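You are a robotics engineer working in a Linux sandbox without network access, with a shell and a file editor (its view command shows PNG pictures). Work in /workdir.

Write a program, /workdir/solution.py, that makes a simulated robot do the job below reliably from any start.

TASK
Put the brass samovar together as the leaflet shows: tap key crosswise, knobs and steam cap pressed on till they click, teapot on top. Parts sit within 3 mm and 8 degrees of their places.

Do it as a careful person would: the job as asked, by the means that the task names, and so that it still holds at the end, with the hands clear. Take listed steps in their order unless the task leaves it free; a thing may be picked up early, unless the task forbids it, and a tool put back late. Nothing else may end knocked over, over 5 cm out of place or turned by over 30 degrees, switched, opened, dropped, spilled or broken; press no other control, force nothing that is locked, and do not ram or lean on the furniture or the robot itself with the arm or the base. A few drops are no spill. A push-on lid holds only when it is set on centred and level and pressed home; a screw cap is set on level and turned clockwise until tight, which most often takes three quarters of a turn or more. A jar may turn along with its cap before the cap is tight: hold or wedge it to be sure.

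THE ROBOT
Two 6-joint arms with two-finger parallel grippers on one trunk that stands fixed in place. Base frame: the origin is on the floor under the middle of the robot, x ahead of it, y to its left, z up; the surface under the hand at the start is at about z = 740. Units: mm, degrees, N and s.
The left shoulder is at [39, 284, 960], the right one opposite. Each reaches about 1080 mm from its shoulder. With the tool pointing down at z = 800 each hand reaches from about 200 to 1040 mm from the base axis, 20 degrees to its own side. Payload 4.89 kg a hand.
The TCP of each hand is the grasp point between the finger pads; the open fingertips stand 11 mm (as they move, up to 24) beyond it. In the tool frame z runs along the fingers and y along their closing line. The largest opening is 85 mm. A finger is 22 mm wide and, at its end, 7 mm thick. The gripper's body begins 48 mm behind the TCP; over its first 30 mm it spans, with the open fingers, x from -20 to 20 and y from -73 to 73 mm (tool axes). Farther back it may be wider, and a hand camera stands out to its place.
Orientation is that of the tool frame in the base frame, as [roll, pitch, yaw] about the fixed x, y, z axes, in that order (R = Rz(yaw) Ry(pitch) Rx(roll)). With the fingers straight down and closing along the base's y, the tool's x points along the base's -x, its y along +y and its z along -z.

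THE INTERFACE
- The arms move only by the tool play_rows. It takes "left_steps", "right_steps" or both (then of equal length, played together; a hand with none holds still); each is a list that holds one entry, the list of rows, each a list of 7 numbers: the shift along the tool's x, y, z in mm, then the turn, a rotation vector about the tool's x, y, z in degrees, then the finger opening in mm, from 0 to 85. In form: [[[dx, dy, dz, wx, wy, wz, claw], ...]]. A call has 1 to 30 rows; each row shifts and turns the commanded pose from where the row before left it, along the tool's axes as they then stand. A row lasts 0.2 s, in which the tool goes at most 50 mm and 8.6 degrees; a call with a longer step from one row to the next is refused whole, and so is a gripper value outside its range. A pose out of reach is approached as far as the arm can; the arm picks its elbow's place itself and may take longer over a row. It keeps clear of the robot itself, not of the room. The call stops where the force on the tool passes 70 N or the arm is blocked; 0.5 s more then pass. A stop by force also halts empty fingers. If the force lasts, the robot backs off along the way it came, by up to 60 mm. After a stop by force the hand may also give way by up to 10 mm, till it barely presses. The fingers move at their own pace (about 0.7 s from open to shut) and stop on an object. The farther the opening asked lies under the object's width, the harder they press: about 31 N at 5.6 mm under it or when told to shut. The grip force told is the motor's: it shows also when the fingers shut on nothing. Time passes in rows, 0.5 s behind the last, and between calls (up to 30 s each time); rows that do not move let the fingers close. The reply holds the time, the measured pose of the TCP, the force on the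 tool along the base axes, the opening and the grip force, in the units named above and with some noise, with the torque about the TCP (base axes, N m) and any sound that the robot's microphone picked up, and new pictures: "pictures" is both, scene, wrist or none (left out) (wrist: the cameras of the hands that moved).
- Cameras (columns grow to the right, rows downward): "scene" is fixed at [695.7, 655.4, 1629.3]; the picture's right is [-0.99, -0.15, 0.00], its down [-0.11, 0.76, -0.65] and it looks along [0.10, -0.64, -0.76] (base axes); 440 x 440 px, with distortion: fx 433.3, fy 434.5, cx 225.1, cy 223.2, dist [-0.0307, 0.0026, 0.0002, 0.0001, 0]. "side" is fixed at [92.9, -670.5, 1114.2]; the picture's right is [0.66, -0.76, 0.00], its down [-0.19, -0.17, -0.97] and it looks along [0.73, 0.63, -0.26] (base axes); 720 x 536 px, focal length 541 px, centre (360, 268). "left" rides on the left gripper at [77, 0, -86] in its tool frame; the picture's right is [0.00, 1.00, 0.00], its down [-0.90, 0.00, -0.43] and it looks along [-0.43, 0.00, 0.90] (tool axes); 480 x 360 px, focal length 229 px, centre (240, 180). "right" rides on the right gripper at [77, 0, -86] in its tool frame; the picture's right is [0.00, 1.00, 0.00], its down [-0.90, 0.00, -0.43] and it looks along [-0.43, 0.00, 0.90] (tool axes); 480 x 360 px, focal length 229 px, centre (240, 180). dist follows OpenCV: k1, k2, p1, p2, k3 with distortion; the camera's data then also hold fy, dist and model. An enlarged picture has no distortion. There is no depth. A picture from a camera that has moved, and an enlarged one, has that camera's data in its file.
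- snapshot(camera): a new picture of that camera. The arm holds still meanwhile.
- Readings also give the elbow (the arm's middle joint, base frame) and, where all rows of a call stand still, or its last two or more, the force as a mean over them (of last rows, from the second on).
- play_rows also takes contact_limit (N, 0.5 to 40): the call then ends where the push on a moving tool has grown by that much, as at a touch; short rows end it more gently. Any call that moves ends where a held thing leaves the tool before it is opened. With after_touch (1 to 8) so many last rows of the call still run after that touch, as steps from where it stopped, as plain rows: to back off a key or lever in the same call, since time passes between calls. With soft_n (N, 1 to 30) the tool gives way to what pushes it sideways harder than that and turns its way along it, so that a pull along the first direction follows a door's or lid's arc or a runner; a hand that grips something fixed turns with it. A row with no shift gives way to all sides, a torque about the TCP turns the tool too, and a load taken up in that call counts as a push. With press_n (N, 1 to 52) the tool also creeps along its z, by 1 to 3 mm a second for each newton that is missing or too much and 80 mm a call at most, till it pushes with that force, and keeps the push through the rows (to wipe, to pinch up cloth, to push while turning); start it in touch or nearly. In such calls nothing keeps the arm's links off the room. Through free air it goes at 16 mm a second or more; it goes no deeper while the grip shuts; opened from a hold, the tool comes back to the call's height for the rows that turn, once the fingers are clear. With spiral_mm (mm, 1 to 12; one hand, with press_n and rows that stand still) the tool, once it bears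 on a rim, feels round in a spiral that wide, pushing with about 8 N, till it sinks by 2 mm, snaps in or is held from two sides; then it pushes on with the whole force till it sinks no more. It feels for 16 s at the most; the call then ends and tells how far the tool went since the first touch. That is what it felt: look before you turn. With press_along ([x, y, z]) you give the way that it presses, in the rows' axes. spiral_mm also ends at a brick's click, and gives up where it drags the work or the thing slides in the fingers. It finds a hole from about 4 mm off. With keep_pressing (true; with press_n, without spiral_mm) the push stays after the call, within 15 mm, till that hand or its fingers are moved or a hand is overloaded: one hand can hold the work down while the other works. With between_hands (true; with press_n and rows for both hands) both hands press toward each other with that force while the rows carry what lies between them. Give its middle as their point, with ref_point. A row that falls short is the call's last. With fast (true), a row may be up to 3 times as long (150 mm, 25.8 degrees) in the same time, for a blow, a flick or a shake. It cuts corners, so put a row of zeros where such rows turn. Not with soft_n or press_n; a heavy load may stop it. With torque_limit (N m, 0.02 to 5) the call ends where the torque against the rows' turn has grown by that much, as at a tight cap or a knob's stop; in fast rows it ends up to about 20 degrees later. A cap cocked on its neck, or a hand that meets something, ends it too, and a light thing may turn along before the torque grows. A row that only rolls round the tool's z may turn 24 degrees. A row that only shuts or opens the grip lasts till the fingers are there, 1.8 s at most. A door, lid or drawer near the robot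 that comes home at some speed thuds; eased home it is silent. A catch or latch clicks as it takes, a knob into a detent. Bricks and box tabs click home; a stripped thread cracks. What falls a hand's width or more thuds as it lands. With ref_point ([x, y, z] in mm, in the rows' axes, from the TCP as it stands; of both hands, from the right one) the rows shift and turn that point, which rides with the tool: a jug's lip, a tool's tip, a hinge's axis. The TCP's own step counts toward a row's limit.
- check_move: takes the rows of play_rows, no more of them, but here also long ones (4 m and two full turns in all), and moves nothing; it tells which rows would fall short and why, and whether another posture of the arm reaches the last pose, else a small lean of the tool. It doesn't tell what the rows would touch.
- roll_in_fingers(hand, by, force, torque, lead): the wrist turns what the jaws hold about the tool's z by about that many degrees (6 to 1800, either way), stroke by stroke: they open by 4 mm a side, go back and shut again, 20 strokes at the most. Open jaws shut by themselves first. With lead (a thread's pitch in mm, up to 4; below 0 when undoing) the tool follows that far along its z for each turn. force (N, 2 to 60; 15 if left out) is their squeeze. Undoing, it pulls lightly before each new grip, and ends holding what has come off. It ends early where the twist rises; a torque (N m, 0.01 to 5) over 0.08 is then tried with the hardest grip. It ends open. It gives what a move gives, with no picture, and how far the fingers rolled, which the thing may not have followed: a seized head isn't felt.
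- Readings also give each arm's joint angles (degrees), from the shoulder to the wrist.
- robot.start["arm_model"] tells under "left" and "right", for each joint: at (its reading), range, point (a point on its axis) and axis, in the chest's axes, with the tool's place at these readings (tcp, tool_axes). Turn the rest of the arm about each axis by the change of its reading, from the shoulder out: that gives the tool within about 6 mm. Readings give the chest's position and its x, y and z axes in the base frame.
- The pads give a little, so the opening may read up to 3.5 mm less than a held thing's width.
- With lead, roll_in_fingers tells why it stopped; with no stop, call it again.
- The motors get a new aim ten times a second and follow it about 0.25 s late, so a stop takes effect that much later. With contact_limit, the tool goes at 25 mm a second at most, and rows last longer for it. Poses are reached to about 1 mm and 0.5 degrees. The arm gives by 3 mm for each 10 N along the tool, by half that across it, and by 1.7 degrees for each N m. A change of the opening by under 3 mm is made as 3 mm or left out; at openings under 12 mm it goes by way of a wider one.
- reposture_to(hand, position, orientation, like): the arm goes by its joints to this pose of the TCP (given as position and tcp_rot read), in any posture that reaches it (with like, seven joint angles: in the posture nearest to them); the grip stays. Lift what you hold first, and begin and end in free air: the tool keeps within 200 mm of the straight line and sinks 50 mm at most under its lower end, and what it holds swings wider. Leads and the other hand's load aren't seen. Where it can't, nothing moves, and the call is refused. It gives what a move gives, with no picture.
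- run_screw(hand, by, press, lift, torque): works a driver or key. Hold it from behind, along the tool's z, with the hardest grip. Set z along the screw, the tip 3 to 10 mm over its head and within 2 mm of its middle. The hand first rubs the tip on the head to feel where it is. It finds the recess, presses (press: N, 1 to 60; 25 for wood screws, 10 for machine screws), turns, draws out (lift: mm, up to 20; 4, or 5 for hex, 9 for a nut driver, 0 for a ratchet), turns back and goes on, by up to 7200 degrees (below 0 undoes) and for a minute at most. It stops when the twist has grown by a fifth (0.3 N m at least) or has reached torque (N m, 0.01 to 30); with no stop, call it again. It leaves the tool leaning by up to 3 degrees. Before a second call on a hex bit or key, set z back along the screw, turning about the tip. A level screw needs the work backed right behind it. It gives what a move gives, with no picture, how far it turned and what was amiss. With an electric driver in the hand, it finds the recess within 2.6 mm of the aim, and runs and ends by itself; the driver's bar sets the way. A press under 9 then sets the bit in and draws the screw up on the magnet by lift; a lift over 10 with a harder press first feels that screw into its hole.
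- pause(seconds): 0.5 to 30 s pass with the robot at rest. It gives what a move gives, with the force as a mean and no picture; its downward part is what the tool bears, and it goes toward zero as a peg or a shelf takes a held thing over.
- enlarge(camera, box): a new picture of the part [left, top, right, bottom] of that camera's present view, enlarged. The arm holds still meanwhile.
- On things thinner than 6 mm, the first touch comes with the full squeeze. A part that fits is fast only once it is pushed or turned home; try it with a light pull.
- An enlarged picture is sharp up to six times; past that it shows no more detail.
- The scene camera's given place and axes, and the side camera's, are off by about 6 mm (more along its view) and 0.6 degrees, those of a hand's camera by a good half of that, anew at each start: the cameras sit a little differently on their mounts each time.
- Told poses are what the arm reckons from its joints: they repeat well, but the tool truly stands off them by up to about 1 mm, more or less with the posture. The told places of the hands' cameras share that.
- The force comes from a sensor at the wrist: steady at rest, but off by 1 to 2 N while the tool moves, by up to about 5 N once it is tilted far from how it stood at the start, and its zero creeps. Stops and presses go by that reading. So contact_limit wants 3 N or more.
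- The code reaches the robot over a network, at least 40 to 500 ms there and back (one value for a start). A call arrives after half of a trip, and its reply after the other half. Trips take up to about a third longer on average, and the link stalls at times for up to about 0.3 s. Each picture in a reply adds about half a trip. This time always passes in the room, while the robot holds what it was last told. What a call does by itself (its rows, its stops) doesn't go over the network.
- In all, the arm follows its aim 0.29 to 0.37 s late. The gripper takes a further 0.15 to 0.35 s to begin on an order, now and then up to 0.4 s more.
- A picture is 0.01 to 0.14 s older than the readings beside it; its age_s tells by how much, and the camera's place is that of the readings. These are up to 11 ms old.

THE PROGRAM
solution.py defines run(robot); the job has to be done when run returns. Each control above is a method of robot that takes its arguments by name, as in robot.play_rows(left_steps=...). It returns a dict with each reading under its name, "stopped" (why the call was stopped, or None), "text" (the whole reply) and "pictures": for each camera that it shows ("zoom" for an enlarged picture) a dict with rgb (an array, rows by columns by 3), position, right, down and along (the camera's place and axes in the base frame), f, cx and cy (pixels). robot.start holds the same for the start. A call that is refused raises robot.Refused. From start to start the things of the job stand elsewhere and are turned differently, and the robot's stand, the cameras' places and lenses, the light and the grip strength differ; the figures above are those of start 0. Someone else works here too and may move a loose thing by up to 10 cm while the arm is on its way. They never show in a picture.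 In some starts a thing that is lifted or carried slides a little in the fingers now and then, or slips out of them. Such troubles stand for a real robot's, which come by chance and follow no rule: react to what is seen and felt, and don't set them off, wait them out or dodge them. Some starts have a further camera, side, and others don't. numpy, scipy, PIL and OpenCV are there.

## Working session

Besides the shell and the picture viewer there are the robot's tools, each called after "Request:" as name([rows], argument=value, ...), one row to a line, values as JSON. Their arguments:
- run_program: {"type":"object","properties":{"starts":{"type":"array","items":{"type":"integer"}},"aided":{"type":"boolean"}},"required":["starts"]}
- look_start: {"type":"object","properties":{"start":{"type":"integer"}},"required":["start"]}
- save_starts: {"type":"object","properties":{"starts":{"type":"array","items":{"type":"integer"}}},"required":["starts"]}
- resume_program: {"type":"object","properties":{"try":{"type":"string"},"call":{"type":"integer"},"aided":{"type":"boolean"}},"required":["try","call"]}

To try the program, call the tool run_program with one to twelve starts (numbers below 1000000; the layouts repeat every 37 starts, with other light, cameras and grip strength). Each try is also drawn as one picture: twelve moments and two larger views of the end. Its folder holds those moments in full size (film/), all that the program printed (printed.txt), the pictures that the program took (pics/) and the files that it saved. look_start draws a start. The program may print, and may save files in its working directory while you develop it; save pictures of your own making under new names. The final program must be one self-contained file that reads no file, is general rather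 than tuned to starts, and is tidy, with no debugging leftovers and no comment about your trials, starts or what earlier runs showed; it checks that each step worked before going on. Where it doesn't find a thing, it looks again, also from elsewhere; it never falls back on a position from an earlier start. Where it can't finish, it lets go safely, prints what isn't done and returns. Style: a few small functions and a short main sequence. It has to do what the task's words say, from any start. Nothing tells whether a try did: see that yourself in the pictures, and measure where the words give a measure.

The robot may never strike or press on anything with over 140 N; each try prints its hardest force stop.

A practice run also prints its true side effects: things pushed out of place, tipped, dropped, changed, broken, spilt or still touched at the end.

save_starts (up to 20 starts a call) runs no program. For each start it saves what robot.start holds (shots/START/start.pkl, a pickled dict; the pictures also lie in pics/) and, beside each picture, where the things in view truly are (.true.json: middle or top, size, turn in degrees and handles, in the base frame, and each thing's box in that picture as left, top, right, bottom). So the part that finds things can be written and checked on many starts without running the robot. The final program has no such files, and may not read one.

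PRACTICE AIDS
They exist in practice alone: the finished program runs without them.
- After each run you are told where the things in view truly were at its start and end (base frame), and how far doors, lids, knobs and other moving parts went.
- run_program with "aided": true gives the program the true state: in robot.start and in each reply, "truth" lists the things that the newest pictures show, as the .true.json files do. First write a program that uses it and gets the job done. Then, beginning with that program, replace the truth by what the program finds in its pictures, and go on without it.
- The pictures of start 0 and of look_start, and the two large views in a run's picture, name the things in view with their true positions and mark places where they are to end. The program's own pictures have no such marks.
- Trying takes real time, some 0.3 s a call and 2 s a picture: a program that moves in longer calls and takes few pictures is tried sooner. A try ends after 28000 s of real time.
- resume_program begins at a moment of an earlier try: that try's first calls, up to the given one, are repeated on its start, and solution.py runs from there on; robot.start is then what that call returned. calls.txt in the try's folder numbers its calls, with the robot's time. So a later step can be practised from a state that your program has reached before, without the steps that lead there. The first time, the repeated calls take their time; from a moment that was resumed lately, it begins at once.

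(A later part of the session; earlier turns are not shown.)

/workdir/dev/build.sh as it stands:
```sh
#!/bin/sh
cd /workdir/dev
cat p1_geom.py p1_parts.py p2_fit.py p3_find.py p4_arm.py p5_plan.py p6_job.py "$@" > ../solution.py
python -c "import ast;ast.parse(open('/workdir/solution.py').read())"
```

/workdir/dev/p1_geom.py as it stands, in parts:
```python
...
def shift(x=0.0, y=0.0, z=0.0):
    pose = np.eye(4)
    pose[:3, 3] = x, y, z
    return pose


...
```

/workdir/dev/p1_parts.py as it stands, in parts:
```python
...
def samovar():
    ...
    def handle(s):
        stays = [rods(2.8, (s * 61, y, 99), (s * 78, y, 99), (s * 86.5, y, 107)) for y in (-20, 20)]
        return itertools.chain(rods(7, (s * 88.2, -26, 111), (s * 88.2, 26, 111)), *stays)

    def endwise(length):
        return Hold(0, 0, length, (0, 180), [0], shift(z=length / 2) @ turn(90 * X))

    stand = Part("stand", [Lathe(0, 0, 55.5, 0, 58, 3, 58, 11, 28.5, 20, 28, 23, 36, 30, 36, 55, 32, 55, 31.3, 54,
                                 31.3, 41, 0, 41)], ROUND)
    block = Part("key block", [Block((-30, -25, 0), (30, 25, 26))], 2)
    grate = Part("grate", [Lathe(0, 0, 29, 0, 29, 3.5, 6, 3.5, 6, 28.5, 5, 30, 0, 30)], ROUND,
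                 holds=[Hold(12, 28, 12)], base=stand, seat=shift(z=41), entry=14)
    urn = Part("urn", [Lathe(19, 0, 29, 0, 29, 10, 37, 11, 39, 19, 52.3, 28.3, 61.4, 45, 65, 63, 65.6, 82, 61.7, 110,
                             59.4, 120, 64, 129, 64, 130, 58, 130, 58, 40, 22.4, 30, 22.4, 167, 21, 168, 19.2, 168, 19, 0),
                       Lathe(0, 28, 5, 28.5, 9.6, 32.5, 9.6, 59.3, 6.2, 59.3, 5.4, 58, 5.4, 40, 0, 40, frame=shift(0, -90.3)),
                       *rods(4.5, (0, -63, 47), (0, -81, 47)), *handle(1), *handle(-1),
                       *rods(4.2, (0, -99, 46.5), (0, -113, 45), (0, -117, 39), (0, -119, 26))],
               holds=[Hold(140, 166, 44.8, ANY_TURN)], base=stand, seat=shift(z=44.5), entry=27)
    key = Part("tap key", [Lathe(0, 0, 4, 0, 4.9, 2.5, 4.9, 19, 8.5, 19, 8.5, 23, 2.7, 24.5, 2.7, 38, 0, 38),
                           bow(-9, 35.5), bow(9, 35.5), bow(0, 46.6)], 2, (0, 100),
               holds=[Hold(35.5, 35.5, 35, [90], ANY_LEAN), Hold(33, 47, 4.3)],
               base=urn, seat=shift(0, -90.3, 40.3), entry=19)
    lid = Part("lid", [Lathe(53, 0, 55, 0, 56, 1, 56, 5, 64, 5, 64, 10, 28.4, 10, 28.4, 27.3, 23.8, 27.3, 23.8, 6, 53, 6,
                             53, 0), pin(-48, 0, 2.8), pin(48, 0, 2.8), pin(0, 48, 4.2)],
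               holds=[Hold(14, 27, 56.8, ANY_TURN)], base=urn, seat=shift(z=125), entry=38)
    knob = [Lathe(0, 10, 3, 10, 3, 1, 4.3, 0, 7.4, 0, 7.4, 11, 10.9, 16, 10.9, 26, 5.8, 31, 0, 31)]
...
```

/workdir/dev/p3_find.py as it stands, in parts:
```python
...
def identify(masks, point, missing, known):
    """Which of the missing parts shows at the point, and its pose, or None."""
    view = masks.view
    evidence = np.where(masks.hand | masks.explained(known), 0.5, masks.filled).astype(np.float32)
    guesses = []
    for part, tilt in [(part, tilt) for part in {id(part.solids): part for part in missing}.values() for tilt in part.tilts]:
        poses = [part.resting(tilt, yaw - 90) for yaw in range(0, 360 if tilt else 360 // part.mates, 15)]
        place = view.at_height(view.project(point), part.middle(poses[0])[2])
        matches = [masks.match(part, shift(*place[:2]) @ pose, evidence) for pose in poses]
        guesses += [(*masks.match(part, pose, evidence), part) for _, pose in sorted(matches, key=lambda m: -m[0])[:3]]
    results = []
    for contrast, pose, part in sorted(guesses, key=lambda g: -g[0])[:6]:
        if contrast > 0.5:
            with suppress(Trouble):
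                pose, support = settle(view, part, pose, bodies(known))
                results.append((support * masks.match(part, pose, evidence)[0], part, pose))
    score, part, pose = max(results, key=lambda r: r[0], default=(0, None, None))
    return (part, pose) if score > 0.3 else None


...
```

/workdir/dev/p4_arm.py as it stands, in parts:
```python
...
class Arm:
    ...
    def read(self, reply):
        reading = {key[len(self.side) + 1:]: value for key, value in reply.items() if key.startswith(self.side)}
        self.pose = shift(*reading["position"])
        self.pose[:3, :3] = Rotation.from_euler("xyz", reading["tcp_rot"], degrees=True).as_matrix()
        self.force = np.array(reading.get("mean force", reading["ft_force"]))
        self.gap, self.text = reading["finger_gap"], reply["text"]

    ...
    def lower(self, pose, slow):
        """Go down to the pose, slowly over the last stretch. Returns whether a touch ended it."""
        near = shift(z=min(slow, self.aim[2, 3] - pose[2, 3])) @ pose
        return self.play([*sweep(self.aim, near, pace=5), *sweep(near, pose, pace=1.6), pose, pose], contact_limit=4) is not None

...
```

```bash
cd /workdir/dev; cat p4_arm.py p5_plan.py
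```

```text
# ---------------------------------------------------------------- arms

DOWN = np.diag([-1.0, 1, -1, 1])
SIGN = {"left": 1, "right": -1}


def aimed(azimuth, tilt, roll=0.0):
    """The tool pointing down, then tilted toward azimuth; with tilt > 0 its camera is underneath."""
    return turn(azimuth * Z) @ turn(-tilt * Y) @ turn(roll * Z) @ DOWN


def posture(side, poses):
    """For an array of tool poses: the joints, the degrees to spare, and balls that cover the arm."""
    mirror = np.diag([1.0, SIGN[side], 1, 1])
    poses = mirror @ poses @ mirror
    shoulder = np.array([60, 420, 960])
    wrist = poses[..., :3, 3] - 242 * poses[..., :3, 2] - shoulder
    span = np.maximum(norm(wrist[..., :2], axis=-1), 135)
    pan = np.arctan2(wrist[..., 1], wrist[..., 0]) + np.arcsin(134 / span)
    ahead, aside = ring(1, 0, pan), ring(1, 0, pan + np.pi / 2)
    pitch = np.arctan2(-np.sum(ahead * poses[..., :3, 2], -1), -poses[..., 2, 2])
    sideways = [np.sum(aside * poses[..., :3, k], -1) for k in range(3)]
    out, up = np.sqrt(span ** 2 - 134 ** 2) - 100 * np.cos(pitch), wrist[..., 2] + 100 * np.sin(pitch)
    elbow = np.arccos(np.clip((out ** 2 + up ** 2 - 425 ** 2 - 392 ** 2) / (2 * 425 * 392), -1, 1))
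    lift = np.arctan2(out, up) - np.arctan2(392 * np.sin(elbow), 425 + 392 * np.cos(elbow))
    joints = np.degrees(np.stack([-pan, lift, elbow, lift + elbow - pitch, np.arccos(-sideways[2].clip(-1, 1)),
                                  np.arctan2(-sideways[0], sideways[1])], -1))
    spare = np.minimum(joints - (-70, -60, 6, -40, 15, -173), (80, 105, 150, 260, 163, 173) - joints).min(-1)
    at_elbow = 425 * (ahead * np.sin(lift)[..., None] + Z * np.cos(lift)[..., None])
    at_wrist = ahead * out[..., None] + Z * up[..., None]
    balls = [at_elbow + share * (at_wrist - at_elbow) for share in np.linspace(0, 1, 6)]
    balls += [at_wrist - 65 * aside, at_wrist - 134 * aside, wrist]
    return joints, spare, (np.stack(balls, -2) + shoulder) * (1, SIGN[side], 1)


def sweep(start, end, rise=0.0, pull=(0, 0, 0), wind=0, pace=35):
    """Poses from start to end along an arch, one for each row, with a gentle start and stop."""
    delta = end @ inv(start)
    quaternion = Rotation.from_matrix(delta[:3, :3]).as_quat(canonical=True)
    twist = np.degrees(2 * np.arctan2(quaternion[2], quaternion[3])) + wind
    lean = turn_of(turn(-twist * Z) @ delta)
    a, b = start[:3, 3], end[:3, 3]
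    bulge = rise * Z + pull
    t = np.linspace(0, 1, 50)[:, None]
    curve = a + (b - a) * (3 - 2 * t) * t ** 2 + bulge * 4 * t * (1 - t)
    effort = np.maximum(norm(np.diff(curve, axis=0), axis=1) / pace,
                        np.hypot(twist, norm(lean)) * 1.1 * np.diff(((3 - 2 * t) * t ** 2)[:, 0]) / 7.5)
    effort = np.append(0, np.cumsum(effort + 1e-9))
    speeds = np.ones(int(effort[-1] + 1.8))
    speeds[[0, -1]] = 0.6
    poses = []
    for t in np.interp(np.cumsum(speeds) / speeds.sum() * effort[-1], effort, t[:, 0]):
        s = (3 - 2 * t) * t ** 2
        poses.append(turn(s * twist * Z) @ turn(s * lean) @ start)
        poses[-1][:3, 3] = a + (b - a) * s + bulge * 4 * t * (1 - t)
    return np.array(poses)


class Arm:
    """One arm: what it reads, where it is told to be, and its camera."""

    def __init__(self, robot, side):
        self.robot, self.side = robot, side
        self.read(robot.start)
        self.aim, self.opening = self.pose, 85.0
        told = np.eye(4)
        told[:3] = np.transpose([robot.start["pictures"][side][key] for key in ("right", "down", "along", "position")])
        self.mount = inv(self.pose) @ told
        self.lens = {key: robot.start["pictures"][side][key] for key in ("f", "cx", "cy")}
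        self.green = table_colour(robot.start["pictures"][side]["rgb"])
        self.home = shift(480, SIGN[side] * 450, 1120) @ DOWN

    def read(self, reply):
        reading = {key[len(self.side) + 1:]: value for key, value in reply.items() if key.startswith(self.side)}
        self.pose = shift(*reading["position"])
        self.pose[:3, :3] = Rotation.from_euler("xyz", reading["tcp_rot"], degrees=True).as_matrix()
        self.force = np.array(reading.get("mean force", reading["ft_force"]))
        self.gap, self.text = reading["finger_gap"], reply["text"]

    def play(self, poses, **options):
        """Go through the poses, one row each. Returns why the arm stopped early, or None."""
        for first in range(0, len(poses), 30):
            rows = []
            for pose in poses[first:first + 30]:
                step, self.aim = inv(self.aim) @ pose, pose
                rows.append([*step[:3, 3].tolist(), *turn_of(step).tolist(), float(self.opening)])
            reply = self.robot.play_rows(**{self.side + "_steps": [rows]}, **options)
            self.read(reply)
            if reply["stopped"]:
                self.aim = self.pose
                return reply["stopped"]
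        return None

    def follow(self, path):
        """Go along a path through free air and come to rest at its end."""
        stopped = self.play([*path, path[-1], path[-1]])
        error = inv(self.aim) @ self.pose
        if norm(error[:3, 3]) > 2 or norm(turn_of(error)) > 1.2:
            self.aim = self.pose
        if stopped:
            raise Trouble(f"the {self.side} arm {stopped}")

    def straight(self, pose, pace=25):
        self.follow(sweep(self.aim, pose, pace=pace))

    def lower(self, pose, slow):
        """Go down to the pose, slowly over the last stretch. Returns whether a touch ended it."""
        near = shift(z=min(slow, self.aim[2, 3] - pose[2, 3])) @ pose
        return self.play([*sweep(self.aim, near, pace=5), *sweep(near, pose, pace=1.6), pose, pose], contact_limit=4) is not None

    def grip(self, opening):
        self.opening = opening
        self.play([self.aim] * 3)

    def snapshot(self):
        return View(self.robot.snapshot(camera=self.side)["pictures"][self.side], self.pose, self.mount, self.gap)

    def zoom(self, points, margin):
        """An enlarged picture that shows the points with a margin (mm) round them."""
        local = apply(inv(self.pose @ self.mount), points)
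        centre = np.array([self.lens["cx"], self.lens["cy"]])
        pixels = centre + self.lens["f"] * local[:, :2] / np.maximum(local[:, 2:], 30)
        need = np.ptp(pixels, axis=0) / 2 + self.lens["f"] * margin / max(local[:, 2].mean(), 30)
        half = centre * np.clip((need / centre).max(), 1 / 6, 1)
        middle = np.clip((pixels.min(0) + pixels.max(0)) / 2, half, 2 * centre - half)
        box = np.rint([*middle - half, *middle + half]).astype(int).tolist()
        return View(self.robot.enlarge(camera=self.side, box=box)["pictures"]["zoom"], self.pose, self.mount, self.gap)

    def calibrate(self):
        """Find how the camera truly sits on the hand, from a picture of the finger pads."""
        self.grip(50)
        faces = pad_faces(self.gap)
        view = self.zoom(apply(self.pose, skin(faces, 99)), 6)
        view.hand = [], self.pose
        pose, support = fit([view], faces, self.pose, np.array([3, 3, 3, 0.35, 0.35, 0.35]), view.camera)
        if support < 0.55:
            raise Trouble(f"the {self.side} camera does not show the finger pads clearly")
        self.mount = inv(pose) @ view.camera


# ---------------------------------------------------------------- the room, grasps and paths

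HOVER = 55
REGRASP = 4


class Room:
    """What is known of the table: the parts, how far its top goes and where the leaflet leans."""

    def __init__(self):
        self.parts = samovar()
        self.leaflet = np.array([[1500.0, 0, TABLE]])
        self.spots = np.zeros((0, 3))

    def known(self, but=None):
        return [part for part in self.parts if part.pose is not None and part is not but]

    def missing(self):
        return [part for part in self.parts if part.pose is None]

    def cloud(self, but=None, fine=False):
        return np.vstack([self.leaflet, *(apply(part.pose, part.skin if fine else part.coarse) for part in self.known(but))])

    def chart(self, survey):
        """Map the table from the survey's masks. What covers its far side is taken as a leaning board."""
        grid = np.stack(np.meshgrid(np.arange(480, 1300, 5), np.arange(-800, 801, 5), TABLE), -1)[:, :, 0]
        bare, covered, under = np.zeros((3, *grid.shape[:2]), bool)
        for masks in survey:
            pixels, explained = masks.view.project(grid), masks.explained(self.known())
            for chart, mask in (bare, ~masks.filled), (covered, masks.filled & ~explained), (under, explained):
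                chart |= masks.view.contains(pixels) & (sample(np.float32(mask & ~masks.hand), pixels / 2) > 0.9)
        board = covered & ~bare & (grid[..., 0] > 880) & (bare.sum(1, keepdims=True) > 40)
        board = cv2.morphologyEx(board.astype(np.uint8), cv2.MORPH_OPEN, square(9))
        for contour in cv2.findContours(board, cv2.RETR_EXTERNAL, cv2.CHAIN_APPROX_SIMPLE)[0]:
            cv2.fillConvexPoly(board, cv2.convexHull(contour), 1)
        heights = 11.0 * np.cumsum(board, 1)
        self.leaflet = np.vstack([self.leaflet, (grid + heights[..., None] * Z)[(board > 0) & (heights < 290)]])
        top = cv2.morphologyEx(np.uint8(bare | under), cv2.MORPH_CLOSE, square(5))
        self.spots = grid[::4, ::4][cv2.distanceTransform(top, cv2.DIST_L2, 3)[::4, ::4] > 14]

    def free_spots(self, part):
        """Places where the part can be put down: its own, and some in easy reach."""
        radius = norm(part.box.half[:2]) if len(part.tilts) == 1 else norm(part.box.half)
        room = cKDTree(self.cloud(part)[:, :2]).query(self.spots[:, :2])[0] - radius
        room = np.minimum(room, norm(self.spots[:, :2] - self.parts[0].pose[:2, 3], axis=1) - 140 - radius)
        wishes = [part.middle(part.pose)[:2], *((x, y) for x in (700, 790) for y in (-280, -100, 100, 280))]
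        costs = [norm(self.spots[:, :2] - wish, axis=1) - 2 * np.minimum(room, 80) + 1e4 * (room < 12) for wish in wishes]
        return [self.spots[k] for k in dict.fromkeys(map(np.argmin, costs)) if room[k] > 12]


class Shape:
    """Boxes that ride on the tool."""

    def __init__(self, boxes):
        corners = skin(boxes, 999)
        self.corners = corners[ConvexHull(corners).vertices]
        self.frames = inv([box.frame for box in boxes])[:, :3]
        self.halves = np.array([box.half for box in boxes])[..., None]

    def distance(self, tool, cloud, enough):
        """The least distance from the cloud to the boxes, up to enough."""
        local = inv(tool)[:3, :3] @ cloud.T + inv(tool)[:3, 3:]
        low, high = self.corners.min(0)[:, None] - enough, self.corners.max(0)[:, None] + enough
        near = local[:, np.all((local > low) & (local < high), axis=0)]
        over = np.maximum(np.abs(self.frames[..., :3] @ near + self.frames[..., 3:]) - self.halves, 0)
        return np.sqrt(np.sum(over ** 2, 1).min(initial=enough ** 2))

    def headroom(self, tools, balls):
        """For an array of tool poses: how far the boxes and the arm's balls stay above the table."""
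        boxes = (tools[..., 2, :3] @ self.corners.T).min(-1) + tools[..., 2, 3]
        return np.minimum(boxes, (balls[..., 2] - 65 + np.maximum(460 - balls[..., 0], 0) * 3).min(-1)) - TABLE


def loaded(part, held, gap):
    """The hand's shape with a part in it."""
    return Shape([*gripper(gap), Block(-part.box.half, part.box.half, held @ part.box.frame)])


def route(side, start, target, shape, cloud):
    """A path from start to target that the arm can follow without touching anything, or None."""
    def room(tool):
        balls = posture(side, tool)[2]
        return min(shape.distance(tool, cloud, 30), cdist(balls, cloud[::5]).min() - 65, shape.headroom(tool, balls))

    ends = [(tool[:3, 3], room(tool) - 2) for tool in (start, target)]
    back = np.array([60, SIGN[side] * 420, 0]) - (ends[0][0] + ends[1][0]) * (0.5, 0.5, 0)
    for margin, rise, pull, wind in itertools.product((25, 10), (0, 40, 90, 150, 230), (0, 60, 140, 240), (0, 360, -360)):
        path = sweep(start, target, rise, pull * back / norm(back), wind)
        joints, spare, _ = posture(side, np.array([start, *path]))
        if spare[1:].min() > min(spare[0] - 1, 0) and np.abs(np.diff(joints, axis=0)).max() < 30 and all(
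                room(tool) > min(margin, *(end + norm(tool[:3, 3] - at) / 8 for at, end in ends)) for tool in path):
            return path
    return None


class Grasps:
    """The tool's poses, in the part's frame, in which it can hold the part.

    The first index tells the way of holding; the second runs over the part's equal turns."""
    TOUCHES = (12, 0), (8, 0), (5, 0), (3.5, 0), (6, 5), (6, -5), (3.5, 3.5), (3.5, -3.5), (3.5, 7), (3.5, -7)

    def __init__(self, part):
        self.part = part
        self.shapes = [Shape(gripper(hold.width + 4)[:8] + gripper(opening_for(hold.width))) for hold in part.holds]
        ways, costs, self.holds = [], [], []
        for index, (low, high, width, turns, leans, frame) in enumerate(part.holds):
            heights, tip = {(low + high) / 2, max(high - 2.5, low)}, finger_tip(width)
            aims = [shift(z=z) @ aimed(yaw, lean) for z in heights for lean in leans for yaw in turns]
            tools = np.array([aim @ shift(x, 0, depth - tip) for aim in aims for depth, x in self.TOUCHES])
            line = inv(tools) @ np.linspace((0, 0, low, 1), (0, 0, high, 1), 12).T
            inside = np.minimum(11 - np.abs(line[:, 0]), tip - line[:, 2])
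            ways.append(frame @ tools)
            costs.append(10 / inside.max(1) + 1 / (inside > 1).mean(1) - 1 + 2 * index)
            self.holds += [index] * len(tools)
        self.costs = np.concatenate(costs)
        self.tools = np.array([turn(360 / part.mates * k * Z) for k in range(part.mates)]) @ np.vstack(ways)[:, None]

    @cache
    def fits(self, way):
        return self.shapes[self.holds[way]].distance(self.tools[way, 0], self.part.skin, 2) > 1.6


def opening_for(width):
    return min(max(width + 14, 24), 85)


class Access:
    """The cost, for each hand, of each grasp of a part at one pose. Collisions are checked on demand."""
    APPROACH = (0, 2.4), (HOVER / 2, 2.4), (HOVER, 5)

    def __init__(self, grasps, pose, cloud):
        self.grasps, self.pose, self.cloud = grasps, pose, cloud
        upward = pose[2, :3] @ grasps.tools[..., :3, :3]
        ways, mates = np.nonzero((np.abs(upward[..., 1]) < 0.4) & (upward[..., 2] < 0.1))
        tools = pose @ grasps.tools[ways, mates]
        self.costs = np.full((2, *upward.shape[:2]), np.inf, np.float32)
        for costs, side in zip(self.costs, SIGN):
            _, spare, balls = posture(side, tools)
            spare = np.minimum(spare, posture(side, shift(z=HOVER + 5) @ tools)[1])
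            height = np.choose(np.take(grasps.holds, ways), [shape.headroom(tools, balls) for shape in grasps.shapes])
            strain = 20 / (np.maximum(spare, 0) + 3) + 3 / np.maximum(height, 1)
            strain += 15 * np.abs(tools[:, 2, 1]) + 4 * (1 + tools[:, 2, 2])
            costs[ways, mates] = np.where((spare > 2) & (height > 1.5), strain, np.inf)

    @cached_property
    def near(self):
        return self.cloud[norm(self.cloud - self.grasps.part.middle(self.pose), axis=1) < 330]

    def tool(self, hand, way):
        """The tool's pose for the cheapest turn of this grasp, or None if that has to be struck off."""
        mate = self.costs[hand, way].argmin()
        tool, shape = self.pose @ self.grasps.tools[way, mate], self.grasps.shapes[self.grasps.holds[way]]
        if any(shape.distance(shift(z=z) @ tool, self.near, 6) < least for z, least in self.APPROACH):
            self.costs[:, way, mate] = np.inf
        elif cdist(posture(list(SIGN)[hand], tool)[2], self.cloud[::25]).min() < 75:
            self.costs[hand, way, mate] = np.inf
        else:
            return tool
        return None


Move = namedtuple("Move", "cost hand way pick put end")


def shared_grasp(start, end):
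    """The cheapest move with one grasp that suits both poses."""
    while np.isfinite((costs := start.grasps.costs + start.costs.min(-1) + end.costs.min(-1)).min()):
        hand, way = np.unravel_index(costs.argmin(), costs.shape)
        if not start.grasps.fits(way):
            start.grasps.costs[way] = np.inf
        elif (put := end.tool(hand, way)) is not None and (pick := start.tool(hand, way)) is not None:
            return Move(costs.min(), hand, way, pick, put, end)
    return Move(np.inf, *[None] * 5)


def cheapest_chain(stops, ends, legs):
    """The cheapest series of stops from the first to one of the ends, as far as is known, and its cost."""
    costs = np.array([stop.costs.min(-1) + (stop.grasps.costs + REGRASP) / 2 for stop in stops]).reshape(len(stops), -1)
    done = np.array([stop in ends for stop in stops])
    to_go, chains = np.where(done, 0, np.inf), [[stop] for stop in stops]
    for _ in range(legs):
        arrive = costs + to_go[:, None]
        total = costs + arrive.min(0)
        following = arrive.argmin(0)[total.argmin(1)]
        chains = [[stop] + ([] if end else chains[k]) for stop, end, k in zip(stops, done, following)]
        to_go = np.where(done, 0, total.min(1))
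    return chains[0], to_go[0]


def first_move(stops, ends, legs, cloud):
    """The first move of the cheapest chain that can be carried out, or None."""
    part, holds, up = stops[0].grasps.part, stops[0].grasps.holds, shift(z=HOVER)
    while np.isfinite((found := cheapest_chain(stops, ends, legs))[1]):
        moves = [shared_grasp(*pair) for pair in itertools.pairwise(found[0])]
        if sum(move.cost + REGRASP for move in moves) < found[1] + 0.5:
            _, hand, way, pick, put, end = moves[0]
            shape = loaded(part, inv(put) @ end.pose, part.holds[holds[way]].width)
            if route(list(SIGN)[hand], up @ pick, up @ put, shape, cloud) is not None:
                return moves[0]
            alike = np.sum((inv(put) @ end.pose @ end.grasps.tools)[..., [0, 1, 2], [0, 1, 2]], -1) > 2.9
            end.costs[hand][alike] = np.inf
    return None


def plan(room, part, seat):
    """The part's next move toward the seat; without a seat, to anywhere clear of the samovar.

    Returns the hand, the grasp, its width, and the part's pose after the move."""
    grasps, cloud = Grasps(part), room.cloud(part, fine=True)
    start = Access(grasps, part.pose, cloud)
    ends = [] if seat is None else [Access(grasps, seat, cloud)]
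    move = ends and first_move([start, *ends], ends, 1, room.cloud(part))
    if not move or move.cost > 12:
        rests = [Access(grasps, shift(*spot[:2]) @ part.resting(tilt, yaw), cloud) for spot in room.free_spots(part)
                 for tilt in part.tilts for yaw in range(0, 360 if tilt else 360 // part.mates, 30)]
        move = first_move([start, *ends, *rests], ends or rests, 3, room.cloud(part))
    if not move:
        raise Trouble(f"no hand can bring the {part.name} to its place")
    grasp = inv(move.end.pose) @ move.put
    part.pose = move.pick @ inv(grasp)
    return list(SIGN)[move.hand], grasp, part.holds[grasps.holds[move.way]].width, move.end.pose


def hemmed_in(room, part, urn):
    """Whether the part will be hard to get at once the urn is in its place."""
    seat = urn.base.pose @ urn.seat
    if norm((part.middle(part.pose) - seat[:3, 3])[:2]) > 260:
        return False
    crowded = Access(Grasps(part), part.pose, np.vstack([room.cloud(part, fine=True), apply(seat, urn.skin)]))
    free = Access(crowded.grasps, part.pose, room.cloud(part, fine=True))
    return shared_grasp(crowded, crowded).cost > shared_grasp(free, free).cost + 2.5
```

```bash
cd /workdir/dev; cat p6_job.py dbg.py; cat lib.py
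```

```text
# ---------------------------------------------------------------- the job

UP = shift(z=HOVER)
ON_TABLE = np.array([2.5, 2.5, 0.7, 0.2, 0.2, 3])
ON_SEAT = np.array([1.5, 1.5, 1, 0.6, 0.6, 2])
IN_HAND = np.array([1, 0.5, 1, 0.7, 2, 0.7])
LOOKOUTS = [(720, 340, 1090, 0), (720, 90, 1090, 0), (800, 220, 1060, -50), (640, 450, 1030, 0), (780, 120, 1060, 60)]


class Fitter:
    """Both arms and what they know of the room."""

    def __init__(self, robot):
        self.room = Room()
        self.arms = {side: Arm(robot, side) for side in SIGN}

    def go(self, arm, target, shape=None):
        """Move the arm through free air, by way of its home if there is no direct path."""
        shape = shape or Shape(gripper(arm.gap) + gripper(arm.opening))
        for stops in [arm.aim, target], [arm.aim, arm.home, target]:
            paths = [route(arm.side, *pair, shape, self.room.cloud()) for pair in itertools.pairwise(stops)]
            if all(path is not None for path in paths):
                return arm.follow(np.vstack(paths))
        raise Trouble(f"the {arm.side} arm finds no free path")

    def travel(self, arm, target, shape=None):
        """Send the other arm home, then move this one."""
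        for other in self.arms.values():
            if other is not arm and norm(other.aim - other.home) > 5:
                self.go(other, other.home)
        self.go(arm, target, shape)

    def scan(self, arm):
        """Take a picture, forget parts that have gone and identify what is new."""
        masks, tried = Masks(arm.snapshot(), arm.green), []
        for part in self.room.known():
            if not part.mounted and masks.lacks(part):
                part.pose = None
        while self.room.missing() and len(tried) < 14 and (blob := masks.blob(self.room.known(), tried)):
            tried.append(blob)
            close = Masks(arm.zoom([blob[0]], 1.3 * blob[1] + 25), arm.green)
            if found := identify(close, blob[0], self.room.missing(), self.room.known()):
                found[0].pose = found[1]
        return masks

    def lookouts(self, stations):
        """Scan from each station with each arm."""
        for side, (x, y, z, yaw) in itertools.product(SIGN, stations):
            self.arms[side].opening = 85
            self.travel(self.arms[side], shift(x, SIGN[side] * y, z) @ aimed(SIGN[side] * yaw, 0))
            yield self.scan(self.arms[side])

    def search(self, *parts):
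        """Look from more and more places until these parts are found."""
        scans = itertools.chain(self.lookouts(LOOKOUTS[:2]), self.lookouts(LOOKOUTS[2:]))
        while lost := [part.name for part in parts if part.pose is None]:
            if next(scans, None) is None:
                raise Trouble(f"the {lost[0]} is nowhere to be seen")

    def prepare(self):
        """Calibrate both cameras, find all parts and map the table."""
        for arm in self.arms.values():
            self.go(arm, arm.home)
            arm.calibrate()
        survey = list(self.lookouts(LOOKOUTS[:2]))
        with suppress(Trouble):
            self.search(*self.room.parts)
        self.room.chart(survey)

    def measure(self, arm, part, pose, spread, frame=None, others=()):
        """Fit the part near the pose in an enlarged picture, widening the search once if need be."""
        view = arm.zoom(apply(pose, part.coarse), 8)
        others = [*bodies(self.room.known(part)), *others]
        frame = shift(*part.middle(pose)) if frame is None else frame
        found, support = max((fit([view], part.solids, pose, spread * k, frame, others) for k in (1, 3)),
                             key=lambda result: result[1] - 0.004 * norm(result[0][:3, 3] - pose[:3, 3]))
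        if support < 0.35:
            raise Trouble(f"the {part.name} is not where it should be")
        return found

    def pick(self, arm, part, grasp, width):
        """Take the part up. Returns its pose in the hand."""
        arm.opening = opening_for(width)
        self.travel(arm, UP @ part.pose @ grasp)
        planned, part.pose = part.pose, None
        part.pose = self.measure(arm, part, planned, ON_TABLE)
        arm.straight(UP @ part.pose @ grasp)
        if arm.lower(part.pose @ grasp, 4):
            raise Trouble(f"the fingers met something at the {part.name}")
        held, part.pose = inv(arm.pose) @ part.pose, None
        arm.grip(0)
        if abs(arm.gap - width) > 3.5:
            raise Trouble(f"the fingers missed the {part.name}")
        arm.straight(UP @ arm.aim)
        return held

    def aim_part(self, arm, part, held, goal):
        """Measure the part in the hand, and its seat if it is bound there. Returns both poses."""
        if arm.gap < 2:
            raise Trouble(f"the {part.name} has slipped out")
        carried = self.measure(arm, part, arm.pose @ held, IN_HAND, arm.pose @ shift(z=finger_tip(arm.gap) - 8))
        if goal is None:
            part.base.pose = self.measure(arm, part.base, part.base.pose, ON_SEAT, others=[(part.solids, carried)])
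            goal = part.base.pose @ part.seat
        return inv(arm.pose) @ carried, goal

    def put(self, arm, part, held, goal):
        """Set the held part down at the goal on the table, or without a goal in its seat."""
        entry = part.entry if goal is None else 0
        above = shift(z=entry + 18)
        expected = part.base.pose @ part.seat if goal is None else goal
        self.travel(arm, above @ expected @ inv(held), loaded(part, held, arm.gap))
        for _ in range(3):
            held, target = self.aim_part(arm, part, held, goal)
            tool = target @ inv(held)
            arm.straight(shift(z=entry + 7) @ tool)
            arm.lower(shift(z=-4) @ tool + shift(*(arm.aim - arm.pose)[:2, 3]) - np.eye(4), 99)
            proud = arm.pose[2, 3] - tool[2, 3]
            if proud < (entry - 2.5 if part.clicks and entry else 2.5):
                break
            arm.straight(above @ tool)
        else:
            raise Trouble(f"the {part.name} does not go down into its place")
        clicked = part.clicks and goal is None and press(arm)
        arm.grip(opening_for(arm.gap))
        part.pose = target
        arm.straight(UP @ arm.aim)
        return clicked

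    def move(self, part, seat):
        """Plan and make one move of the part. Returns whether it has been set in its seat."""
        side, grasp, width, goal = plan(self.room, part, seat)
        arm = self.arms[side]
        held = self.pick(arm, part, grasp, width)
        clicked = self.put(arm, part, held, None if goal is seat else goal)
        if goal is seat:
            part.pose = self.measure(arm, part, part.pose, ON_SEAT)
            error = inv(part.base.pose @ part.seat) @ part.pose
            part.mounted = norm(error[:3, 3]) < 3 and norm(turn_of(error)) < 8 and clicked == part.clicks

    def mount(self, part):
        for _ in range(6):
            self.search(part, part.base)
            self.move(part, part.base.pose @ part.seat)
            if part.mounted:
                return


def press(arm):
    """Push straight down, harder and harder, until something clicks."""
    arm.play([arm.aim] * 3)
    rest = arm.force
    for _ in range(30):
        push = arm.force - rest
        if push[2] > 50 or "click" in arm.text:
            break
        arm.play([shift(*0.12 * push[:2], -1.3) @ arm.aim] * 4)
    clicked = "click" in arm.text
    arm.play([shift(z=0.45 * (arm.force - rest)[2]) @ arm.aim] * 3)
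    return clicked


def run(robot):
    fitter = Fitter(robot)
    fitter.prepare()
    _, _, grate, urn, *later = fitter.room.parts
    fitter.mount(grate)
    for part in later:
        if hemmed_in(fitter.room, part, urn):
            fitter.move(part, None)
    for part in urn, *later:
        fitter.mount(part)
    for arm in fitter.arms.values():
        fitter.go(arm, arm.home)


# ======== development only
import pickle, traceback, time as _time
np.set_printoptions(precision=1, suppress=True, linewidth=200)
LOG = []; STATE = dict(t=0, n=0)
def say(*a): print('%5.0f #%d' % (STATE['t'], STATE['n']), *a, file=open('dbg.txt', 'a'))
def overlay(view, solids, pose, others, label):
    im = view.rgb.copy()
    try:
        P = Probes(view, solids, pose, others); o, w = P.match(np.zeros(len(P.pixels)), 1.5)
        for p, k in zip(P.pixels, w): cv2.circle(im, tuple(np.rint(p * 8).astype(int)), 6, (0, 255, 255) if k > .3 else (255, 0, 255), -1, cv2.LINE_AA, 3)
    except Exception: pass
    cv2.putText(im, label, (4, 18), 0, .6, (255, 255, 0), 2)
    cv2.imwrite('f%03d.jpg' % STATE['n'], im[..., ::-1])
def pack(view): return dict(rgb=view.rgb, f=view.f, c=view.centre, tool=view.tool, camera=view.camera, gap=STATE.get('gap'))
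_fit = fit
def fit(views, solids, pose, spread, frame=None, others=()):
    r = _fit(views, solids, pose, spread, frame, others); STATE.setdefault('fits', []).append((views[0], solids, others, r)); return r
_measure = Fitter.measure
def measure(self, arm, part, pose, spread, frame=None, others=(), **k):
    STATE['fits'] = []; found = None; STATE['gap'] = arm.gap
    try:
        found = _measure(self, arm, part, pose, spread, frame, others, **k); return found
    finally:
        F = shift(*part.middle(pose)) if frame is None else frame
        kind = 'hand ' if frame is not None else 'table' if spread is ON_TABLE else 'seat '
        if STATE['fits']:
            view, solids, oth, r = STATE['fits'][0]; got = r[0] if found is None else found
            d = inv(F) @ got @ inv(pose) @ F
            say('  look', kind, part.name, 'sup', ' '.join('%.2f' % f[3][1] for f in STATE['fits']), 'd', d[:3, 3], turn_of(d), 'at', got[:3, 3], 'FAILED' * (found is None))
            overlay(view, solids, got, oth, '%d %s %s' % (STATE['n'], kind, part.name))
            LOG.append(dict(kind=kind, n=STATE['n'], name=part.name, view=pack(view), pose=pose, spread=spread, frame=frame, got=got, others=[(p.name, p.pose) for p in self.room.known(part)], extra=[p for _, p in others]))
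        else: say('  look', kind, part.name, 'out of sight')
Fitter.measure = measure
_identify = identify
def identify(masks, point, missing, known):
    STATE['fits'] = []; r = _identify(masks, point, missing, known)
    say('  blob', point[:2], r and (r[0].name, str(r[0].middle(r[1])), 'tilt %.0f yaw %.0f' % (angle_between(r[1][:3, 2], Z), np.degrees(np.arctan2(r[1][1, 0], r[1][0, 0])))), ' '.join('%.2f' % f[3][1] for f in STATE['fits']))
    overlay(masks.view, r[0].solids if r else [Block((0,0,0),(1,1,1))], r[1] if r else np.eye(4), bodies(known), '%d %s' % (STATE['n'], r and r[0].name))
    LOG.append(dict(kind='blob', n=STATE['n'], view=pack(masks.view), point=point, missing=[p.name for p in missing], others=[(p.name, p.pose) for p in known], got=r and (r[0].name, r[1])))
    return r
def _desc(side, T):
    z = T[:3, 2]; q, sp, _ = posture(side, T)
    return 'az%.0f tilt%.0f q6 %.0f sp%.0f' % (np.degrees(np.arctan2(z[1], z[0])), angle_between(z, -Z), q[5], sp)
_plan = plan
def plan(room, part, seat):
    t = _time.time(); r = _plan(room, part, seat)
    say('PLAN', part.name, r[0], 'w', r[2], 'SEAT' if r[3] is seat else ('rest', r[3][:3, 3], round(r[3][2, 2])), _desc(r[0], part.pose @ r[1]), '->', _desc(r[0], r[3] @ r[1]), '%.1fs' % (_time.time() - t))
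    return r
_play = Arm.play
def play(self, poses, **o):
    r = _play(self, poses, **o)
    sound = [l for l in self.text.split('\n') if 'sound' in l.lower() or 'click' in l or 'thud' in l]
    if r or o or sound or STATE.get('pressing'): say('    play', o, 'z %.1f' % self.pose[2, 3], 'to go', (poses[-1] - self.pose)[:3, 3], 'F', self.force, 'gap', self.gap, r or '', sound or '')
    return r
Arm.play = play
_press = press
def press(*a, **k):
    STATE['pressing'] = True
    try: return _press(*a, **k)
    finally: STATE['pressing'] = False
_tinit = Trouble.__init__
class Spy:
    def __init__(self, robot): self.robot = robot; self.start = robot.start; self.Refused = robot.Refused
    def __getattr__(self, name):
        def call(**k):
            r = getattr(self.robot, name)(**k); STATE['n'] += 1; STATE['t'] = r.get('t', STATE['t']); return r
        return call
_run = run
def run(robot):
    try: _run(Spy(robot))
    except Exception: say(traceback.format_exc()); print(traceback.format_exc()[-300:])
    pickle.dump(LOG, open('log.pkl', 'wb'))
import sys,pickle,time,json,glob; sys.path.insert(0,'/workdir/dev')
from mont import mont
for f in ('p1_geom.py','p1_parts.py','p2_fit.py','p3_find.py','p4_arm.py','p5_plan.py'): exec(compile(open('/workdir/dev/'+f).read(),f,'exec'))
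np.set_printoptions(precision=2,suppress=True,linewidth=170)
NAMES={'fire grate':'grate','samovar urn':'urn','tap key':'tap key','samovar lid':'lid','samovar crown':'crown','small teapot':'teapot','small teapot lid':'teapot lid','lid knob':'knob','steam cap':'steam cap','key block':'key block','samovar stand':'stand'}
def truth_pose(t,part):
    n=NAMES[t['name']]; c=t['centre']
    if t['tilt']<45:
        yaw=-90 if n=='stand' else t['yaw']+180*(n=='teapot')
        return shift(c[0],c[1],t['foot_top_z'][0])@turn(yaw*Z)@shift(0,29*(n=='urn'))
    return shift(*c[:2])@part.resting(part.tilts[1],t['yaw']+90+180*(n=='knob'))
def things(s):
    T={}
    for f in glob.glob(f'/workdir/shots/{s}/pics/*.true.json'):
        for t in json.load(open(f))['things']:
            if t['name'] in NAMES: T[t['name']+str(t['centre'])]=t
    return list(T.values())
def draw(view,solids,pose,others=(),s=1,im=None):
    im=cv2.resize(view.rgb,None,fx=s,fy=s,interpolation=cv2.INTER_CUBIC) if im is None else im
    try: P=Probes(view,solids,pose,others)
    except Trouble: return im
    o,w=P.match(np.zeros(len(P.pixels)),1.5)
    for p,k in zip(P.pixels,w):
        cv2.circle(im,tuple(np.rint(((p+.5)*s-.5)*8).astype(int)),6,(0,255,255) if k>.3 else (255,0,255),-1,cv2.LINE_AA,3)
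    return im
```

```bash
cd /workdir; ls; ls runs; ls runs/008_start0 | head -30; cat runs/008_start0/dbg.txt | head -120; ls runs/008_start0/film
```

```text
dev
pics
runs
shots
solution.py
start0
001_start0
003_start0
004_start0
005_start0
006_start14
006_start19
006_start4
006_start9
007_start0
008_start0
calls.txt
dbg.txt
f009.jpg
f010.jpg
f011.jpg
f012.jpg
f013.jpg
f014.jpg
f015.jpg
f016.jpg
f017.jpg
f018.jpg
f019.jpg
f020.jpg
f021.jpg
f022.jpg
f025.jpg
f026.jpg
f027.jpg
f028.jpg
f029.jpg
f030.jpg
f031.jpg
f032.jpg
f033.jpg
f034.jpg
f035.jpg
f036.jpg
f037.jpg
f038.jpg
   14 #9   blob [706.7 176.9] ('key block', '[705.7 179.2 752.9]', 'tilt 0 yaw -90') 0.94 0.47 0.12 0.12 0.12 0.41
   14 #10   blob [732.1 313.1] ('teapot lid', '[735.5 312.4 755.7]', 'tilt 0 yaw -90') 0.90 0.30
   14 #11   blob [974.9 287.8] ('urn', '[909.7 328.1 824.9]', 'tilt 0 yaw 172') 0.65 0.78 0.55
   14 #12   blob [669.3 -45.4] ('steam cap', '[668.7 -46.2 748.4]', 'tilt 90 yaw -133') 0.80 0.79 0.50 0.32 0.24 0.20
   14 #13   blob [869.5 -57.9] ('stand', '[870.8 -51.8 767.7]', 'tilt 0 yaw -90') 0.76 0.28 0.31 0.31 0.32 0.29 0.31 0.22 0.25
   14 #14   blob [ 957.  -207.6] None 
   14 #15   blob [980.1  18.7] ('tap key', '[962.9  37.3 767.3]', 'tilt 0 yaw 58') 0.79 0.79 0.79 0.43 0.43 0.31
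   14 #16   blob [832.8  65.5] ('grate', '[834.2  64.  755. ]', 'tilt 0 yaw -90') 0.71
   14 #17   blob [1114.4 -145.3] None 
   14 #18   blob [546.8  78.4] None 
   14 #19   blob [547.1 198.3] None 
   14 #20   blob [547.4 309.3] None 
   14 #21   blob [1114.3 -176.2] None 
   14 #22   blob [1135.8 -289. ] None 
   29 #25   blob [ 746.8 -267.5] ('right knob', '[ 746.8 -268.5  750.6]', 'tilt 90 yaw 94') 0.71 0.69 0.54 0.25
   29 #26   blob [ 941.8 -238.8] ('lid', '[ 945.4 -241.5  753. ]', 'tilt 0 yaw 20') 0.62 0.68 0.63 0.68 0.63 0.68 0.22 0.21 0.19
   29 #27   blob [1056.1  673.4] None 
   29 #28   blob [ 798.4 -369.3] None 
   29 #29   blob [ 815.9 -147.6] ('left knob', '[ 813.  -151.8  750.8]', 'tilt 90 yaw 142') 0.67 0.68 0.33 0.26
   29 #30   blob [1101.3 -400.5] None 
   29 #31   blob [547.6  41.8] None 
   29 #32   blob [ 547.  -171.4] None 
   29 #33   blob [547.9 146.9] None 
   29 #34   blob [548.2 251.9] None 
   29 #35   blob [1207.  -136.5] None 
   29 #36   blob [ 963.5 -428.2] ('teapot', '[ 950.1 -402.5  773.6]', 'tilt 0 yaw 146') 0.44 0.48 0.51
   29 #37   blob [1115.2 -529.4] None 
   29 #38   blob [1080.7 -433.2] None 
   44 #42   blob [ 794.9 -356.7] ('crown', '[ 789.3 -355.8  755.9]', 'tilt 0 yaw -90') 0.81
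   48 #45   blob [834.2  69. ] ('grate', '[832.5  64.9 754.9]', 'tilt 0 yaw -90') 0.65
   48 #45 PLAN grate right w 12 SEAT az30 tilt10 q6 -7 sp37 -> az20 tilt10 q6 -4 sp44 0.1s
   52 #47   look table grate sup 0.66 0.66 d [ 0.4  0.3 -0.4] [0.  0.1 0. ] at [832.9  65.2 739.5] 
   58 #49     play {'contact_limit': 4} z 775.1 to go [0.5 0.2 0.7] F [-0.3 -0.2  0.2] gap 26.0  
   65 #53   look hand  grate sup 0.65 0.65 d [ 0.1  0.  -0.2] [ 0.3 -0.5 -0.1] at [870.6 -51.9 812.4] 
   65 #54   look seat  stand sup 0.72 0.72 d [-1.5  1.6 -0.4] [-0.1 -0.1  0. ] at [869.4 -50.2 739.8] 
   72 #56     play {'contact_limit': 4} z 811.8 to go [0.9 0.2 0.4] F [ 0.  -0.  -0.3] gap 12.0  
   76 #59   look seat  grate sup 0.20 0.32 d [-2.3 -0.3 -1.5] [ 0.1 -0.1  0. ] at [867.  -50.4 779.3] FAILED
   76 #59 Traceback (most recent call last):
  File "solution.py", line 1149, in run
    try: _run(Spy(robot))
         ~~~~^^^^^^^^^^^^
  File "solution.py", line 1070, in run
    fitter.mount(grate)
    ~~~~~~~~~~~~^^^^^^^
  File "solution.py", line 1047, in mount
    self.move(part, part.base.pose @ part.seat)
    ~~~~~~~~~^^^^^^^^^^^^^^^^^^^^^^^^^^^^^^^^^^
  File "solution.py", line 1040, in move
    part.pose = self.measure(arm, part, part.pose, ON_SEAT)
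                ~~~~~~~~~~~~^^^^^^^^^^^^^^^^^^^^^^^^^^^^^^^
  File "solution.py", line 1101, in measure
    found = _measure(self, arm, part, pose, spread, frame, others, **k); return found
  File "solution.py", line 981, in measure
    raise Trouble(f"the {part.name} is not where it should be")
<run_path>.Trouble: the grate is not where it should be

00_0s.png
01_5s.png
02_11s.png
03_21s.png
04_29s.png
05_34s.png
06_41s.png
07_48s.png
08_54s.png
09_66s.png
10_72s.png
11_77s.png
```

View /workdir/start0/pics/000_side.png

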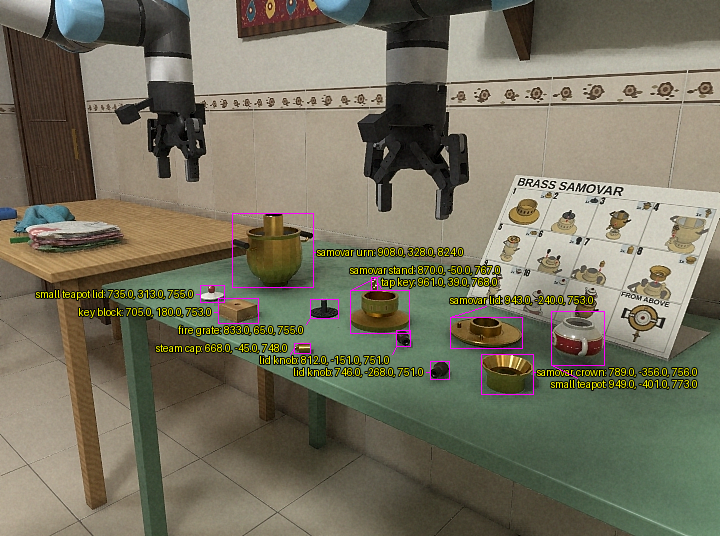

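```bash
cd /workdir/dev; python - <<'E'
import re
s=open('p1_parts.py').read()
s=s.replace("31.3, 41, 0, 41)]","31.3, 30, 0, 30)]").replace("seat=shift(z=41), entry=14","seat=shift(z=30), entry=25").replace("seat=shift(z=44.5), entry=27","seat=shift(z=44.5), entry=18")
open('p1_parts.py','w').write(s)
s=open('p6_job.py').read()
s=s.replace("arm.lower(shift(z=-4) @ tool","arm.lower(shift(z=-12) @ tool")
open('p6_job.py','w').write(s)
s=open('p3_find.py').read()
s=s.replace("return (part, pose) if score > 0.3 else None","return (part, pose) if score > 0.42 else None")
open('p3_find.py','w').write(s)
E
./build.sh dbg.py
```

```text
(no output)
```

Request:
run_program(starts=[0])

```text
start 0: the program ran to its end; ended at 217 s after 124 calls; force stops 0; side effects: sv urn is still touched; picture: runs/009_start0/film.png
truly, at the start (base frame, mm): fire grate middle [833.0, 65.0, 755.0], turned 27.0 degrees; samovar urn middle [908.0, 328.0, 824.0], turned 173.0 degrees; tap key middle [961.0, 39.0, 768.0], turned 58.0 degrees; samovar lid middle [943.0, -240.0, 753.0], turned 20.0 degrees; samovar crown middle [789.0, -356.0, 756.0], turned 8.0 degrees; small teapot middle [949.0, -401.0, 773.0], turned -150.0 degrees; small teapot lid middle [735.0, 313.0, 755.0], turned 77.0 degrees; lid knob middle [812.0, -151.0, 751.0], turned -128.0 degrees; lid knob middle [746.0, -268.0, 751.0], turned -176.0 degrees; steam cap middle [668.0, -45.0, 748.0], turned 137.0 degrees; key block middle [705.0, 180.0, 753.0], turned -90.0 degrees; samovar stand middle [870.0, -50.0, 767.0], turned -90.0 degrees
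truly, at the end (base frame, mm): fire grate middle [869.0, -51.0, 785.0], turned 17.0 degrees; samovar urn middle [818.0, -50.0, 908.0], turned -90.0 degrees; tap key middle [800.0, 220.0, 768.0], turned 90.0 degrees; samovar lid middle [943.0, -240.0, 753.0], turned 20.0 degrees; samovar crown middle [789.0, -356.0, 756.0], turned 8.0 degrees; small teapot middle [949.0, -401.0, 773.0], turned -150.0 degrees; small teapot lid middle [735.0, 313.0, 755.0], turned 77.0 degrees; lid knob middle [812.0, -151.0, 751.0], turned -128.0 degrees; lid knob middle [746.0, -268.0, 751.0], turned -176.0 degrees; steam cap middle [668.0, -45.0, 748.0], turned 137.0 degrees; samovar stand middle [870.0, -50.0, 767.0], turned -90.0 degrees; key block middle [705.0, 180.0, 753.0], turned -90.0 degrees
^^^^^^^^^^^^^^^^
  File "solution.py", line 1038, in move
    clicked = self.put(arm, part, held, None if goal is seat else goal)
  File "solution.py", line 1026, in put
    raise Trouble(f"the {part.name} does not go down into its place")
<run_path>.Trouble: the urn does not go down into its place
```

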